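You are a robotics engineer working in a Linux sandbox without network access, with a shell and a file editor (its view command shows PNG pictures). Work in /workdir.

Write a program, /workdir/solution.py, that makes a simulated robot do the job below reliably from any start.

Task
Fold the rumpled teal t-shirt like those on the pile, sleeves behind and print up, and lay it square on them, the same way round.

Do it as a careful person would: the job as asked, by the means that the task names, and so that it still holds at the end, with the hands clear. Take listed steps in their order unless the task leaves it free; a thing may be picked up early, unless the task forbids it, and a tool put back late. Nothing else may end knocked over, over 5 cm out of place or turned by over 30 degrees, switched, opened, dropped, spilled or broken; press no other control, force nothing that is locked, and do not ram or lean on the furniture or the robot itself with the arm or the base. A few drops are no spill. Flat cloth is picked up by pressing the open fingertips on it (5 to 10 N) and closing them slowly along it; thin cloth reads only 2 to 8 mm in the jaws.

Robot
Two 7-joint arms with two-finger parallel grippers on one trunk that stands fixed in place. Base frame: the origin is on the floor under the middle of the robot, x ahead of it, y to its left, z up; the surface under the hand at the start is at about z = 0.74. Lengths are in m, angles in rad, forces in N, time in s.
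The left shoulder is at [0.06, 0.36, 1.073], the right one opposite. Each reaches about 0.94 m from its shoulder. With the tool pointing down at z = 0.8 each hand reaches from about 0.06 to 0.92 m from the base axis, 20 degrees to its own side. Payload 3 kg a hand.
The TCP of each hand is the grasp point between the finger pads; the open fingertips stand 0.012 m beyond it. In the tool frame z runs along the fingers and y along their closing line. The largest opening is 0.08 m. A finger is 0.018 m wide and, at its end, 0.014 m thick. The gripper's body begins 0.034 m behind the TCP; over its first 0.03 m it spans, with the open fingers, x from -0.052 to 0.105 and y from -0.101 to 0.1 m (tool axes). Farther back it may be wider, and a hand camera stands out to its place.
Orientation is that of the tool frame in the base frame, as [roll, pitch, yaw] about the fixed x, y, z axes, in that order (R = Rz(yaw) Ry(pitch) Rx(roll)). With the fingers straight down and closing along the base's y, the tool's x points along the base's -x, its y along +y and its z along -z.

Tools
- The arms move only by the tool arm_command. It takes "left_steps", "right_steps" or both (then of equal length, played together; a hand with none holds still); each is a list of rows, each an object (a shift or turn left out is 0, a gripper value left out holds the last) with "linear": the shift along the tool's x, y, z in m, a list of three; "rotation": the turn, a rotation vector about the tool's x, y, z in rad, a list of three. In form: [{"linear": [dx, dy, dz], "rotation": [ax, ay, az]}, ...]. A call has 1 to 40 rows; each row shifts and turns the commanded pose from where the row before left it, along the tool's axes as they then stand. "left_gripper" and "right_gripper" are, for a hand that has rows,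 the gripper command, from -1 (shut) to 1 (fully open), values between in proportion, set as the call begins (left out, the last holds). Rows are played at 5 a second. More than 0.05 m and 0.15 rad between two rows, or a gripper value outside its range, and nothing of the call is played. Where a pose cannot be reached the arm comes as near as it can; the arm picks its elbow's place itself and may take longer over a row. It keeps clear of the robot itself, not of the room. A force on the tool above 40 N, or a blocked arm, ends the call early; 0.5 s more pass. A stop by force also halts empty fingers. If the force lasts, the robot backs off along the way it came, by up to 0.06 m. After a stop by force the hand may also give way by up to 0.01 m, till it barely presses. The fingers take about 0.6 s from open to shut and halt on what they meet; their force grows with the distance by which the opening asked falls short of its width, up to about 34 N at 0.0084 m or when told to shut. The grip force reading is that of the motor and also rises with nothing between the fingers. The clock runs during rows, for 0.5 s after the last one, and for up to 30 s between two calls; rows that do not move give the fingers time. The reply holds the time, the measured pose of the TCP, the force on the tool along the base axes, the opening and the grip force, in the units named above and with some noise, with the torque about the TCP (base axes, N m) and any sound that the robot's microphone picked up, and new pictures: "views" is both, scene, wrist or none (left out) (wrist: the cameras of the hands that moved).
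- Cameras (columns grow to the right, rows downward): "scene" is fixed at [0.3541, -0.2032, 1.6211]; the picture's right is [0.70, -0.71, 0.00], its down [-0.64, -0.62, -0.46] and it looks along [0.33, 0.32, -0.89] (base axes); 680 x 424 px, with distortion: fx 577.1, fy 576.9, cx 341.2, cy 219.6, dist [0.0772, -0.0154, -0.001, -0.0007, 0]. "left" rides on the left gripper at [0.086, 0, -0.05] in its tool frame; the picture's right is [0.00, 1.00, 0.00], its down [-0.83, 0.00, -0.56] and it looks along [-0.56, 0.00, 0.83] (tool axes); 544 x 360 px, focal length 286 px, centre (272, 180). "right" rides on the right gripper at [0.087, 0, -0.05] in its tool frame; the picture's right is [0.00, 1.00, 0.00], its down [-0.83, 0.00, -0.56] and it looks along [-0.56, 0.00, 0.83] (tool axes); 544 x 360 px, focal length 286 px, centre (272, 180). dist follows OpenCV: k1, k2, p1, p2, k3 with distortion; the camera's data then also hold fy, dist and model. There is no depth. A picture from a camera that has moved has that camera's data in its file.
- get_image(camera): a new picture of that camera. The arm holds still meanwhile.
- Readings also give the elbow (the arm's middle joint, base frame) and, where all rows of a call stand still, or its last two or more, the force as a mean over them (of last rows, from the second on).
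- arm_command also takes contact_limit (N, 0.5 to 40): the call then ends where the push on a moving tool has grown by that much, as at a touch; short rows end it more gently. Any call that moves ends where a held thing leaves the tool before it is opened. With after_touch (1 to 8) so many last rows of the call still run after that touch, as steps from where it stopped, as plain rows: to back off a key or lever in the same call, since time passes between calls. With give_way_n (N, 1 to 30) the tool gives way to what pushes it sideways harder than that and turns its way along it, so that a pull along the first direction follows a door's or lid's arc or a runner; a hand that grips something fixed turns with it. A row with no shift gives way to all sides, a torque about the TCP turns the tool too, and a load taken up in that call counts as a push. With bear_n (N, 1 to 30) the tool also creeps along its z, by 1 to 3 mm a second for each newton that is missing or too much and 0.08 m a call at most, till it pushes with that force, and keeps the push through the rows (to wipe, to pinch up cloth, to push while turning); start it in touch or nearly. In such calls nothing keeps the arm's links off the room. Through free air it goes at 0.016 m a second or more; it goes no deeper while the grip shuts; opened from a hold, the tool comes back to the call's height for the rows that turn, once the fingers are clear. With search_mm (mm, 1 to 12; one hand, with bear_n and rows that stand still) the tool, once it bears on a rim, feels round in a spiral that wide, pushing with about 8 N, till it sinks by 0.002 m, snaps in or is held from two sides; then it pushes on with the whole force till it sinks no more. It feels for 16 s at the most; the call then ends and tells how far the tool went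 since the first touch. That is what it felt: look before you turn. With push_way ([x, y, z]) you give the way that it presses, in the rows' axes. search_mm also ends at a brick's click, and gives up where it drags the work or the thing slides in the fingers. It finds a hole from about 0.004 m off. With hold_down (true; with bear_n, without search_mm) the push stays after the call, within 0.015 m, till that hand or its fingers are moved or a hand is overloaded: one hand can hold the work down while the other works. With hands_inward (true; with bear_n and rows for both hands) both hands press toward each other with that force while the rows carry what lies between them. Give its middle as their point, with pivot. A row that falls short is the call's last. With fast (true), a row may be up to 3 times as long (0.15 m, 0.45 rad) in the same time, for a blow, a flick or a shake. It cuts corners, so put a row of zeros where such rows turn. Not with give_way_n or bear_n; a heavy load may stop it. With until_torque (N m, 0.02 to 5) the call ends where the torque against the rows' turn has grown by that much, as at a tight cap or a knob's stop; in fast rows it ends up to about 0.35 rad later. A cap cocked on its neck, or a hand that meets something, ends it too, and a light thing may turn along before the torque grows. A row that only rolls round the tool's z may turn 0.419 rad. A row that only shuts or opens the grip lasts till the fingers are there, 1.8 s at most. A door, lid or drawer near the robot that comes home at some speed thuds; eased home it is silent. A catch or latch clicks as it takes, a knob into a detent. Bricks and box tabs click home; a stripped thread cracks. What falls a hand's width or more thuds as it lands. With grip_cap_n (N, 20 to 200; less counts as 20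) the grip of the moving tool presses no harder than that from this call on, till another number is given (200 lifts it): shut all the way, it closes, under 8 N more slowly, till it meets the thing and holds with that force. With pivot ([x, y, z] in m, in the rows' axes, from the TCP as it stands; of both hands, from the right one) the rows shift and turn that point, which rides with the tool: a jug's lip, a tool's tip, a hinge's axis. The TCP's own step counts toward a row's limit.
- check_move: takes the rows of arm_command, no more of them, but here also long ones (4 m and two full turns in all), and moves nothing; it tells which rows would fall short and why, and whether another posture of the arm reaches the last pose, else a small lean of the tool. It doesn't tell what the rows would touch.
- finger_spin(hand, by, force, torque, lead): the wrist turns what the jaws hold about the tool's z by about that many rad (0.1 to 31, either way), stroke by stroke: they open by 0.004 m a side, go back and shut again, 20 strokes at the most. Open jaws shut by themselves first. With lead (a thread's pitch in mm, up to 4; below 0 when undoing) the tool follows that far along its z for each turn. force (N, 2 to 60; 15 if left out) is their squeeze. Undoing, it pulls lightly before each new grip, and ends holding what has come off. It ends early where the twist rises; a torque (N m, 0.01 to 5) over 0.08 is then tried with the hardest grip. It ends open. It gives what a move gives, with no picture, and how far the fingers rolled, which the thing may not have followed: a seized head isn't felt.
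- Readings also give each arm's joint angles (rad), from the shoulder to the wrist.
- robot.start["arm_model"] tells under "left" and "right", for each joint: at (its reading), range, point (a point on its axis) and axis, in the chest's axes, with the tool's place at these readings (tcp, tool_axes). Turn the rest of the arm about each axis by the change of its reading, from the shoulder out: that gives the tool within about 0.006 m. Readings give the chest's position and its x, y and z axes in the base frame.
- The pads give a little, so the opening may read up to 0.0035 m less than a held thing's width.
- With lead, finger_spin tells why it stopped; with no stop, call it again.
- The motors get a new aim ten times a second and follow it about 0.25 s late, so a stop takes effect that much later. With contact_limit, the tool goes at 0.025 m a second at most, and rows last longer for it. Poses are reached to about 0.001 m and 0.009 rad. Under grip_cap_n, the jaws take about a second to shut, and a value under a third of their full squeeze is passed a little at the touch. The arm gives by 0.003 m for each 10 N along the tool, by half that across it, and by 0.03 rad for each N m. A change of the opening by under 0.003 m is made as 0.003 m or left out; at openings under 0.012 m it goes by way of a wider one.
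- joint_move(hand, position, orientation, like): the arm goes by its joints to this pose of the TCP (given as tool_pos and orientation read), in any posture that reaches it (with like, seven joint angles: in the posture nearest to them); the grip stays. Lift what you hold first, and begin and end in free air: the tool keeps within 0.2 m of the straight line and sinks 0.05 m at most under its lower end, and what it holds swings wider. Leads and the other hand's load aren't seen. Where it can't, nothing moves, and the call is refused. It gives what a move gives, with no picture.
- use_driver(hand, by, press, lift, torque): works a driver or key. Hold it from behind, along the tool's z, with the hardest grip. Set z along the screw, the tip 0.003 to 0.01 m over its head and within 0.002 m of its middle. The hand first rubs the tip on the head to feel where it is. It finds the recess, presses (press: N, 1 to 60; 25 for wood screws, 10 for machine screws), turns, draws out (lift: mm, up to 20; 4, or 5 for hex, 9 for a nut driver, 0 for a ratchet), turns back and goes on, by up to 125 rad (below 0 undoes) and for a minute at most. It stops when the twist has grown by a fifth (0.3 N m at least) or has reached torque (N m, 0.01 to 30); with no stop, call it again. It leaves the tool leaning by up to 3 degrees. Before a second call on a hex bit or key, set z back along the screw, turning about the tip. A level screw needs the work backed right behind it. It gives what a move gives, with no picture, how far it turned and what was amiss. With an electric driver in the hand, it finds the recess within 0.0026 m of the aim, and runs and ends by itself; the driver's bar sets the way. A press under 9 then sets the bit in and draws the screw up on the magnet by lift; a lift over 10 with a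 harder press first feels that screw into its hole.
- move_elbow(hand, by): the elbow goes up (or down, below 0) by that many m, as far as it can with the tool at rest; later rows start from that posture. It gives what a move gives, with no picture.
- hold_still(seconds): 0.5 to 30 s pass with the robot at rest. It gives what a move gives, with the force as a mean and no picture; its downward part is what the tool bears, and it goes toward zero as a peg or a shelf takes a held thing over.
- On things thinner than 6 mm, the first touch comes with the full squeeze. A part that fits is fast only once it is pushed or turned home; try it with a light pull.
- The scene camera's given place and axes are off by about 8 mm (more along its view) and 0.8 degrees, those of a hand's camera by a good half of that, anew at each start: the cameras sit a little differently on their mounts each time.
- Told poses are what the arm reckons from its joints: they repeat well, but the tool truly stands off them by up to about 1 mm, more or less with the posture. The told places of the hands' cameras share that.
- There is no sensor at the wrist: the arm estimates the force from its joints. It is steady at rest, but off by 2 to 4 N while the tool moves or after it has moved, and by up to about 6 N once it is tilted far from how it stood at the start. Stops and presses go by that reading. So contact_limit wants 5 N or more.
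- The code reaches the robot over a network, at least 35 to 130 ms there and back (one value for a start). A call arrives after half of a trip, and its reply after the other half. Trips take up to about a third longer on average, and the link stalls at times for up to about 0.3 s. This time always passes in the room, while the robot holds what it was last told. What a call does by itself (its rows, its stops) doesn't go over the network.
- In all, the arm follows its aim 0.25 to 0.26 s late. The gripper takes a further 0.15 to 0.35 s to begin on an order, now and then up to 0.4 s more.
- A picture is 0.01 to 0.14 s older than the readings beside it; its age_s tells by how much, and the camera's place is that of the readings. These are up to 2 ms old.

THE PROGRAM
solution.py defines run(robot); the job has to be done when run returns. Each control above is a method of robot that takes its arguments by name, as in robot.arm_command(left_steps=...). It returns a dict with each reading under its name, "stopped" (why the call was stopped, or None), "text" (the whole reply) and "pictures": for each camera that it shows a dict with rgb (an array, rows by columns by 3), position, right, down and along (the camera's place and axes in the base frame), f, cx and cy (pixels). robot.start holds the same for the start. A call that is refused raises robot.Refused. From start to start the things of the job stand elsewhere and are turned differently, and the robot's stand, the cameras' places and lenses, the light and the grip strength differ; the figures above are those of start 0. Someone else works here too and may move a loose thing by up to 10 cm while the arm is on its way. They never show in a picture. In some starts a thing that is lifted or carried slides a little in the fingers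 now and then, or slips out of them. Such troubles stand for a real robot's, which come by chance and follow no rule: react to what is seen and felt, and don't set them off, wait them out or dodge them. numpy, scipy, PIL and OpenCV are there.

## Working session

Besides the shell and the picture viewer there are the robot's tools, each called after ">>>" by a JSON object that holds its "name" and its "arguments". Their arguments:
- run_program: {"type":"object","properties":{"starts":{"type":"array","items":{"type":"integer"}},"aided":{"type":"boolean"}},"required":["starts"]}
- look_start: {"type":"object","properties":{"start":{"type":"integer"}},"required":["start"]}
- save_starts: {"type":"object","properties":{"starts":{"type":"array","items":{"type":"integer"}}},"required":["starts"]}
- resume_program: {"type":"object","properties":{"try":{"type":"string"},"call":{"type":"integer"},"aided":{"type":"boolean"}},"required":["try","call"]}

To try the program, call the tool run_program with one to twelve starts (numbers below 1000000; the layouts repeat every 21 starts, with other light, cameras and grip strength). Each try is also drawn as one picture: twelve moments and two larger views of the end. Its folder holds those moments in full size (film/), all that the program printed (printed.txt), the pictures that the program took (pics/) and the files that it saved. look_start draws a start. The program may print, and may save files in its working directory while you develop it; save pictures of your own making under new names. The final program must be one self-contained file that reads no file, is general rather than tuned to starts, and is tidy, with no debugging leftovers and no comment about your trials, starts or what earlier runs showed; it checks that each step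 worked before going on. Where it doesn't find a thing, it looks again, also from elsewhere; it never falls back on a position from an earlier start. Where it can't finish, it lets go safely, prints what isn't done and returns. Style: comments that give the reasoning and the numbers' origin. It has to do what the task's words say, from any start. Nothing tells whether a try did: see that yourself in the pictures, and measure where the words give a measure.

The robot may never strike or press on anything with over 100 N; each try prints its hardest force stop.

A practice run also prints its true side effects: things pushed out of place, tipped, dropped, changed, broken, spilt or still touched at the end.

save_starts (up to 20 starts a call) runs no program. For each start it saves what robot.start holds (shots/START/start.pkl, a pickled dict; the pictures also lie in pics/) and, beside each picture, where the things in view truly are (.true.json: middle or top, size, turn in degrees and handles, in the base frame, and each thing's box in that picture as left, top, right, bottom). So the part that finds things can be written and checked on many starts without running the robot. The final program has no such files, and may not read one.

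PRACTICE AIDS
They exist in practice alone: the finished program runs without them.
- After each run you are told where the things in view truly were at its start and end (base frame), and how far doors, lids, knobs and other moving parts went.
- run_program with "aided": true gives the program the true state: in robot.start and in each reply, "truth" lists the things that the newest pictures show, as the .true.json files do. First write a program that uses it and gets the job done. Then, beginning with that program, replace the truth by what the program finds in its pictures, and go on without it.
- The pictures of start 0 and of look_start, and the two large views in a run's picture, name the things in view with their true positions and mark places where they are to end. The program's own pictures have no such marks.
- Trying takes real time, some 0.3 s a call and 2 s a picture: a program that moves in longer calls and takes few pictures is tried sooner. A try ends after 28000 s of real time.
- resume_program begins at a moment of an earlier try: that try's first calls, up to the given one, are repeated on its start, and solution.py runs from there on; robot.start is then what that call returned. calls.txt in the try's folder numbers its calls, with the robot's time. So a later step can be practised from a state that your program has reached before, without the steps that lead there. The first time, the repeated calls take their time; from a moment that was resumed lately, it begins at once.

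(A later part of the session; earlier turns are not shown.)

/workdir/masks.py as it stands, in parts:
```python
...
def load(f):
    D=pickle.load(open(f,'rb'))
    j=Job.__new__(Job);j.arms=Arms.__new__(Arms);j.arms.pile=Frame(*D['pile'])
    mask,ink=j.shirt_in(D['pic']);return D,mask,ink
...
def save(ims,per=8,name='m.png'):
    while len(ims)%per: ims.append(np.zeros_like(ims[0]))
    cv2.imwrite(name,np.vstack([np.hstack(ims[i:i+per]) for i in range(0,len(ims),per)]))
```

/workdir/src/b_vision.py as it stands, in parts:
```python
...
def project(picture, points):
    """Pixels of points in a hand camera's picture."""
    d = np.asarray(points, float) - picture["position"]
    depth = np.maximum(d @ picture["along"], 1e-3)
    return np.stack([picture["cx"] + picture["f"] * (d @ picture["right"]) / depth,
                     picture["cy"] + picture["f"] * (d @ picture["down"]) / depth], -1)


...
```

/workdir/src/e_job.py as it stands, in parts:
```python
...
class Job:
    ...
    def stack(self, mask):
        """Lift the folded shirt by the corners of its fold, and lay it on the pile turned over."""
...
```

```bash
cd /workdir; ls runs/032_start42 runs/032_start42/pics | head -40; for s in 42 43 44 45 47 51 53 54 58 59 62 70; do echo $s $(ls runs/032_start$s/pics/*.png | wc -l); done; head -60 runs/032_start47/calls.txt | cut -c1-200; cat masks.py; cat neat.py; cat seq.py
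```

```text
runs/032_start42:
calls.txt
film
film.png
pics
printed.txt
solution.py

runs/032_start42/pics:
000_left.json
000_left.png
000_right.json
000_right.png
000_scene.json
000_scene.png
002_left.json
002_left.png
003_right.json
003_right.png
007_left.json
007_left.png
009_left.json
009_left.png
011_left.json
011_left.png
014_left.json
014_left.png
018_right.json
018_right.png
021_right.json
021_right.png
023_right.json
023_right.png
025_right.json
025_right.png
028_right.json
028_right.png
030_right.json
030_right.png
033_right.json
42 78
43 78
44 122
45 66
47 38
51 63
53 121
54 82
58 142
59 68
62 106
70 66
1 1.9 s arm_command
2 1.9 s get_image
3 2.0 s get_image
4 4.6 s arm_command
5 6.8 s arm_command
6 6.8 s get_image
7 8.3 s arm_command
8 8.3 s get_image
9 11.4 s arm_command
10 11.5 s get_image
11 14.1 s arm_command
12 14.2 s get_image
13 19.6 s arm_command
14 23.4 s arm_command
15 23.4 s get_image
16 27.0 s arm_command
17 27.1 s get_image
18 29.7 s arm_command
19 29.7 s get_image
20 32.3 s arm_command
21 32.3 s get_image
22 35.5 s arm_command
23 35.6 s get_image
24 38.0 s arm_command
25 38.0 s get_image
26 44.0 s arm_command
27 44.1 s get_image
28 44.2 s get_image
29 48.0 s arm_command
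30 49.8 s joint_move
31 49.9 s get_image
32 50.0 s get_image
33 53.1 s arm_command
34 56.3 s arm_command
35 58.8 s arm_command
36 60.6 s arm_command
37 67.5 s arm_command
38 70.7 s arm_command
39 70.7 s get_image
40 74.8 s arm_command
41 77.2 s arm_command
42 78.7 s arm_command
43 80.7 s arm_command
44 81.8 s arm_command
45 88.5 s arm_command
46 91.2 s arm_command
47 91.2 s get_image
48 95.2 s arm_command
49 97.0 s arm_command
50 102.8 s arm_command
51 105.1 s arm_command
52 106.7 s arm_command
53 111.0 s arm_command
54 114.0 s arm_command
55 118.4 s arm_command
56 120.9 s arm_command
57 121.9 s arm_command
58 125.4 s arm_command
59 127.4 s joint_move
60 127.4 s get_image
import sys,glob,os,pickle
os.chdir('/workdir')
for f in 'a_head b_vision c_arm d_arms e_job'.split(): exec(open('src/%s.py'%f).read())
def load(f):
    D=pickle.load(open(f,'rb'))
    j=Job.__new__(Job);j.arms=Arms.__new__(Arms);j.arms.pile=Frame(*D['pile'])
    mask,ink=j.shirt_in(D['pic']);return D,mask,ink
def files(pat): return sorted(glob.glob('runs/'+pat+'.pkl'),key=lambda s:(s[5:8],int(s.split('start')[1].split('/')[0].split('_')[0]),s))
def tile(D,mask,draw,txt,sc=0.8):
    c=MAP[mask];c=(c.min(0)+c.max(0))/2;r=CELL/sc;n=int(0.22/r);m=int(0.3/r)
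    X,Y=np.meshgrid(c[0]-r*np.arange(-n,n),c[1]-r*np.arange(-m,m),indexing='ij')
    uv=project(D['pic'],np.stack([X,Y,np.full_like(X,0.744)],-1)).astype('f4')
    im=cv2.remap(D['pic']['rgb'],uv[...,0],uv[...,1],cv2.INTER_LINEAR)[...,::-1]
    im=np.ascontiguousarray((255*(im/255.)**0.65).astype('u1'))
    px=lambda q:(int(m+(c[1]-q[1])/r),int(n+(c[0]-q[0])/r))
    for P,col,rad in draw:
        for q in P: cv2.circle(im,px(q),rad,col,-1)
    for i,t in enumerate(txt): cv2.putText(im,t,(3,12+12*i),0,0.38,(0,0,0),1)
    return im
def save(ims,per=8,name='m.png'):
    while len(ims)%per: ims.append(np.zeros_like(ims[0]))
    cv2.imwrite(name,np.vstack([np.hstack(ims[i:i+per]) for i in range(0,len(ims),per)]))
from masks import *
ims=[]
for f in files(sys.argv[1]):
    D=pickle.load(open(f,'rb'));pile=Frame(*D['pile']);T={t['name']:t for t in D['truth'] or []}
    r=0.00075;n=int(0.17/r);m=int(0.15/r);z=PILE_TOP+0.012
    A,B=np.meshgrid(-r*np.arange(-n,n),-r*np.arange(-m,m),indexing='ij')
    W=pile.world(np.stack([A,B],-1))
    uv=project(D['pic'],np.dstack([W,np.full_like(A,z)])).astype('f4')
    im=cv2.remap(D['pic']['rgb'],uv[...,0],uv[...,1],cv2.INTER_CUBIC)[...,::-1]
    im=np.ascontiguousarray((255*(im/255.)**0.65).astype('u1'))
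    def px(q): l=pile.local(q);return (int(m-l[1]/r),int(n-l[0]/r))
    for q in pile.world(FOLDED): cv2.circle(im,px(q),1,(0,255,255),-1)
    t=T.get('teal t-shirt')
    if t:
        for i,q in enumerate(t['own_corners']+[t['neck']]): cv2.circle(im,px(q),3,[(0,0,255),(0,128,255),(255,0,255),(255,0,0),(255,255,255)][i],-1)
    cv2.putText(im,f[5:-4],(3,12),0,0.4,(0,0,0),1);ims.append(im)
    if len(sys.argv)>2: print(f,pile.origin.round(3),round(pile.heading,3),D['truth'])
save(ims,4)
import sys,glob,os,pickle
os.chdir('/workdir')
for f in 'a_head b_vision'.split(): exec(open('src/%s.py'%f).read())
# seq.py runno scale glob [starts]: one row per start of the overview pictures
no,sc,pat=sys.argv[1],float(sys.argv[2]),sys.argv[3];only=sys.argv[4:]
rows=[]
for d in sorted(glob.glob('runs/%s_*'%no),key=lambda s:int(s.split('start')[1].split('_')[0])):
    if only and d.split('start')[1] not in only: continue
    row=[]
    for f in sorted(sum([glob.glob(d+'/'+p+'.pkl') for p in pat.split(',')],[])):
        D=pickle.load(open(f,'rb'));c=D['centre'];r=CELL/sc;n=int(0.23/r);m=int(0.3/r)
        X,Y=np.meshgrid(c[0]-0.02-r*np.arange(-n,n),c[1]-r*np.arange(-m,m),indexing='ij')
        uv=project(D['pic'],np.stack([X,Y,np.full_like(X,0.744)],-1)).astype('f4')
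        im=cv2.remap(D['pic']['rgb'],uv[...,0],uv[...,1],cv2.INTER_LINEAR)[...,::-1]
        im=np.ascontiguousarray((255*(im/255.)**0.65).astype('u1'))
        px=lambda q:(int(m+(c[1]-q[1])/r),int(n+(c[0]-0.02-q[0])/r))
        for t in D.get('truth') or []:
            if t['name']=='teal t-shirt':
                for i,q in enumerate(t['own_corners']+[t['neck']]): cv2.circle(im,px(q),2,[(0,0,255),(0,128,255),(255,0,255),(255,0,0),(255,255,255)][i],-1)
        for q in D['marks']: cv2.drawMarker(im,px(q),(0,255,255),cv2.MARKER_CROSS,7)
        cv2.putText(im,d[14:]+'/'+os.path.basename(f)[:7],(3,12),0,0.4,(0,0,0),1);row.append(im)
    if row: rows.append(row)
per=max(1,1980//rows[0][0].shape[1]);Z=np.zeros_like(rows[0][0])
if max(map(len,rows))*2<=per: rows=[sum([r+[Z]*(max(map(len,rows))-len(r)) for r in rows],[])];per-=per%1
rows=[r[i:i+per] for r in rows for i in range(0,len(r),per)];n=max(map(len,rows))
cv2.imwrite('m.png',np.vstack([np.hstack(r+[Z]*(n-len(r))) for r in rows]))
```

View /workdir/runs/032_start43/film.png

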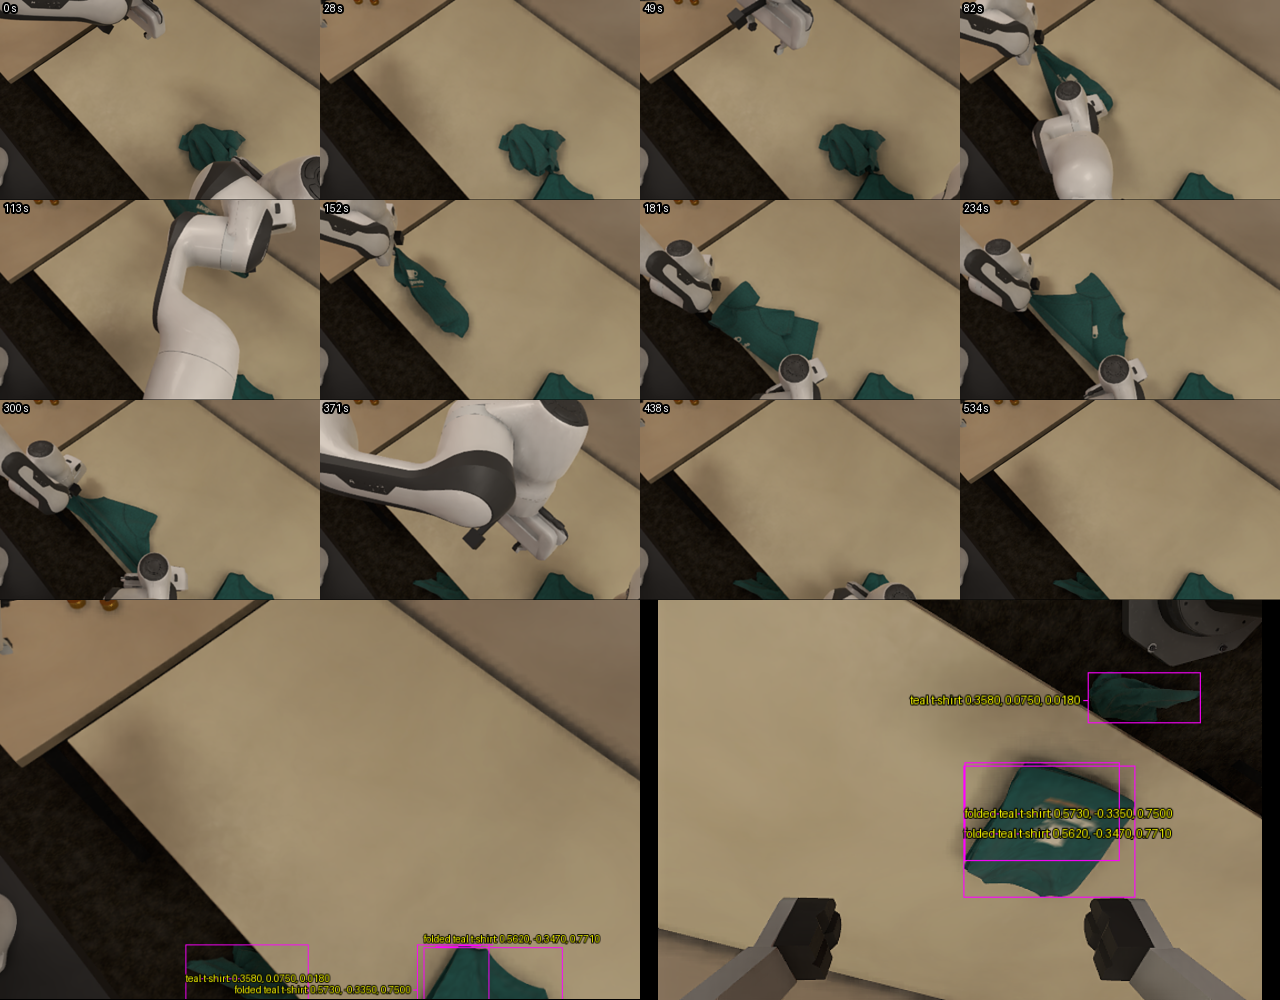

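```bash
cd /workdir; cat runs/032_start47/pics/032_left.json; cat > clean.py <<'E'
from masks import *
import json,re
def pic(f):
    J=json.load(open(f[:-4]+'.json'))
    P={k:np.array(J[k]) if isinstance(J[k],list) else J[k] for k in J}
    P['rgb']=cv2.imread(f)[...,::-1].copy();return P
def pics(run,s): return sorted(glob.glob('runs/%s_start%s/pics/*.png'%(run,s)))
E
python3 - <<'E'
import os;os.chdir('/workdir')
from clean import *
for f in pics('032',47):
    P=pic(f);print(f[-14:],np.round(P['position'],2),np.round(P['along'],2))
E
```

```text
s/000_left.png [0.51 0.28 1.13] [ 0.56  0.   -0.83]
/000_right.png [ 0.39 -0.22  1.09] [ 0.56 -0.   -0.83]
/000_scene.png [ 0.41 -0.05  1.65] [ 0.27  0.09 -0.96]
s/002_left.png [0.4  0.27 1.36] [ 0.25  0.   -0.97]
/003_right.png [ 0.4  -0.27  1.36] [ 0.25 -0.   -0.97]
s/007_left.png [0.45 0.04 1.13] [ 0.52 -0.2  -0.83]
s/009_left.png [0.31 0.07 1.16] [ 0.38 -0.43 -0.82]
s/011_left.png [0.63 0.12 1.16] [-0.4  -0.4  -0.83]
s/014_left.png [ 0.54 -0.25  1.22] [-0.15  0.05 -0.99]
/018_right.png [ 0.66 -0.09  1.08] [ 0.42 -0.39 -0.82]
/021_right.png [ 0.29 -0.41  1.13] [ 0.53 -0.19 -0.83]
/023_right.png [ 0.37 -0.31  1.32] [ 0.14  0.02 -0.99]
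/026_right.png [ 0.67 -0.43  1.03] [ 0.37  0.42 -0.83]
/028_right.png [ 0.38 -0.59  1.16] [-0.04  0.56 -0.83]
/031_right.png [ 0.73 -0.32  1.21] [-0.52  0.21 -0.82]
/034_right.png [ 0.6  -0.28  1.16] [ 0.15  0.   -0.99]
/035_right.png [ 0.6  -0.28  1.16] [ 0.15  0.   -0.99]
/039_right.png [ 0.61 -0.38  1.16] [ 0.15  0.   -0.99]
s/040_left.png [0.52 0.11 1.26] [ 0.29  0.   -0.96]
/049_right.png [ 0.58 -0.02  1.12] [ 0.15 -0.   -0.99]
s/060_left.png [0.58 0.14 1.12] [ 0.14  0.01 -0.99]
/078_right.png [ 0.61 -0.38  1.16] [ 0.14 -0.   -0.99]
s/079_left.png [0.52 0.11 1.26] [ 0.29  0.   -0.96]
/095_right.png [ 0.61 -0.38  1.16] [ 0.15  0.   -0.99]
s/096_left.png [0.52 0.11 1.26] [ 0.29  0.   -0.96]
/115_right.png [ 0.62 -0.38  1.16] [ 0.14  0.   -0.99]
s/116_left.png [0.52 0.11 1.26] [ 0.29  0.   -0.96]
/137_right.png [ 0.61 -0.38  1.16] [ 0.15 -0.   -0.99]
s/138_left.png [0.52 0.11 1.26] [ 0.29  0.   -0.96]
/150_right.png [ 0.61 -0.39  1.16] [ 0.15  0.   -0.99]
s/151_left.png [0.52 0.11 1.26] [ 0.29 -0.   -0.96]
/166_right.png [ 0.61 -0.39  1.16] [ 0.14  0.   -0.99]
s/167_left.png [0.52 0.11 1.26] [ 0.3  -0.   -0.95]
/173_right.png [ 0.62 -0.18  1.16] [ 0.14 -0.01 -0.99]
/191_right.png [ 0.61 -0.18  1.16] [ 0.14 -0.   -0.99]
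/196_right.png [ 0.61 -0.24  1.16] [ 0.14 -0.   -0.99]
/202_right.png [ 0.6  -0.28  1.16] [ 0.14 -0.   -0.99]
/204_right.png [ 0.59 -0.28  1.16] [ 0.15 -0.   -0.99]cat: runs/032_start47/pics/032_left.json: No such file or directory
```

```bash
cd /workdir; cat runs/032_start47/pics/040_left.json; cat >> clean.py <<'E'
def top(P,c,hx,hy,r,z=0.744):
    n=int(hx/r);m=int(hy/r)
    X,Y=np.meshgrid(c[0]-r*np.arange(-n,n),c[1]-r*np.arange(-m,m),indexing='ij')
    uv=project(P,np.stack([X,Y,np.full_like(X,z)],-1)).astype('f4')
    im=cv2.remap(P['rgb'],uv[...,0],uv[...,1],cv2.INTER_LINEAR)[...,::-1]
    return np.ascontiguousarray((255*(im/255.)**0.65).astype('u1'))
def looks(run,s):
    out=[]
    for f in pics(run,s):
        if f.endswith('left.png') and int(f.split('/')[-1].split('_')[0])>30:
            P=pic(f)
            if P['position'][2]>1.2: out.append((f,P))
    return out
E
cat > lk.py <<'E'
from clean import *
run=sys.argv[1];ims=[]
for s in sys.argv[3:]:
    for f,P in looks(run,s):
        im=top(P,(0.6,0.11),0.24,0.31,0.0031)
        cv2.putText(im,'%s/%s'%(s,f.split('/')[-1][:3]),(3,12),0,0.45,(0,0,200),1);ims.append(im)
    while len(ims)%10: ims.append(np.zeros_like(ims[0]))
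save(ims,10,sys.argv[2])
E
python3 lk.py 032 m.png 43 58 44 47 & python3 lk.py 032 m1.png 53 42 45 51; wait; python3 lk.py 032 m2.png 54 59 62 70
python3 - <<'E'
import os;os.chdir('/workdir')
from clean import *
ims=[]
H={42:(.635,-.325),44:(.627,-.367),45:(.505,-.254),47:(.646,-.286),51:(.65,-.329),53:(.624,-.309),54:(.521,-.33),59:(.577,-.442),62:(.738,-.065),70:(.626,-.339)}
for s,c in H.items():
    f=[f for f in pics('032',s) if f.endswith('right.png')][-1]
    im=top(pic(f),c,0.17,0.16,0.00085,0.794);cv2.putText(im,f[8:],(3,12),0,0.45,(0,0,200),1);ims.append(im)
save(ims,5,'m3.png')
E
```

```text
{"position": [0.5208, 0.1092, 1.2571], "right": [0.0018, 1.0, 0.0009], "down": [0.9577, -0.002, 0.2879], "along": [0.2879, 0.0004, -0.9577], "f": 285.6, "cx": 272.0, "cy": 180.0, "age_s": 0.037}
```

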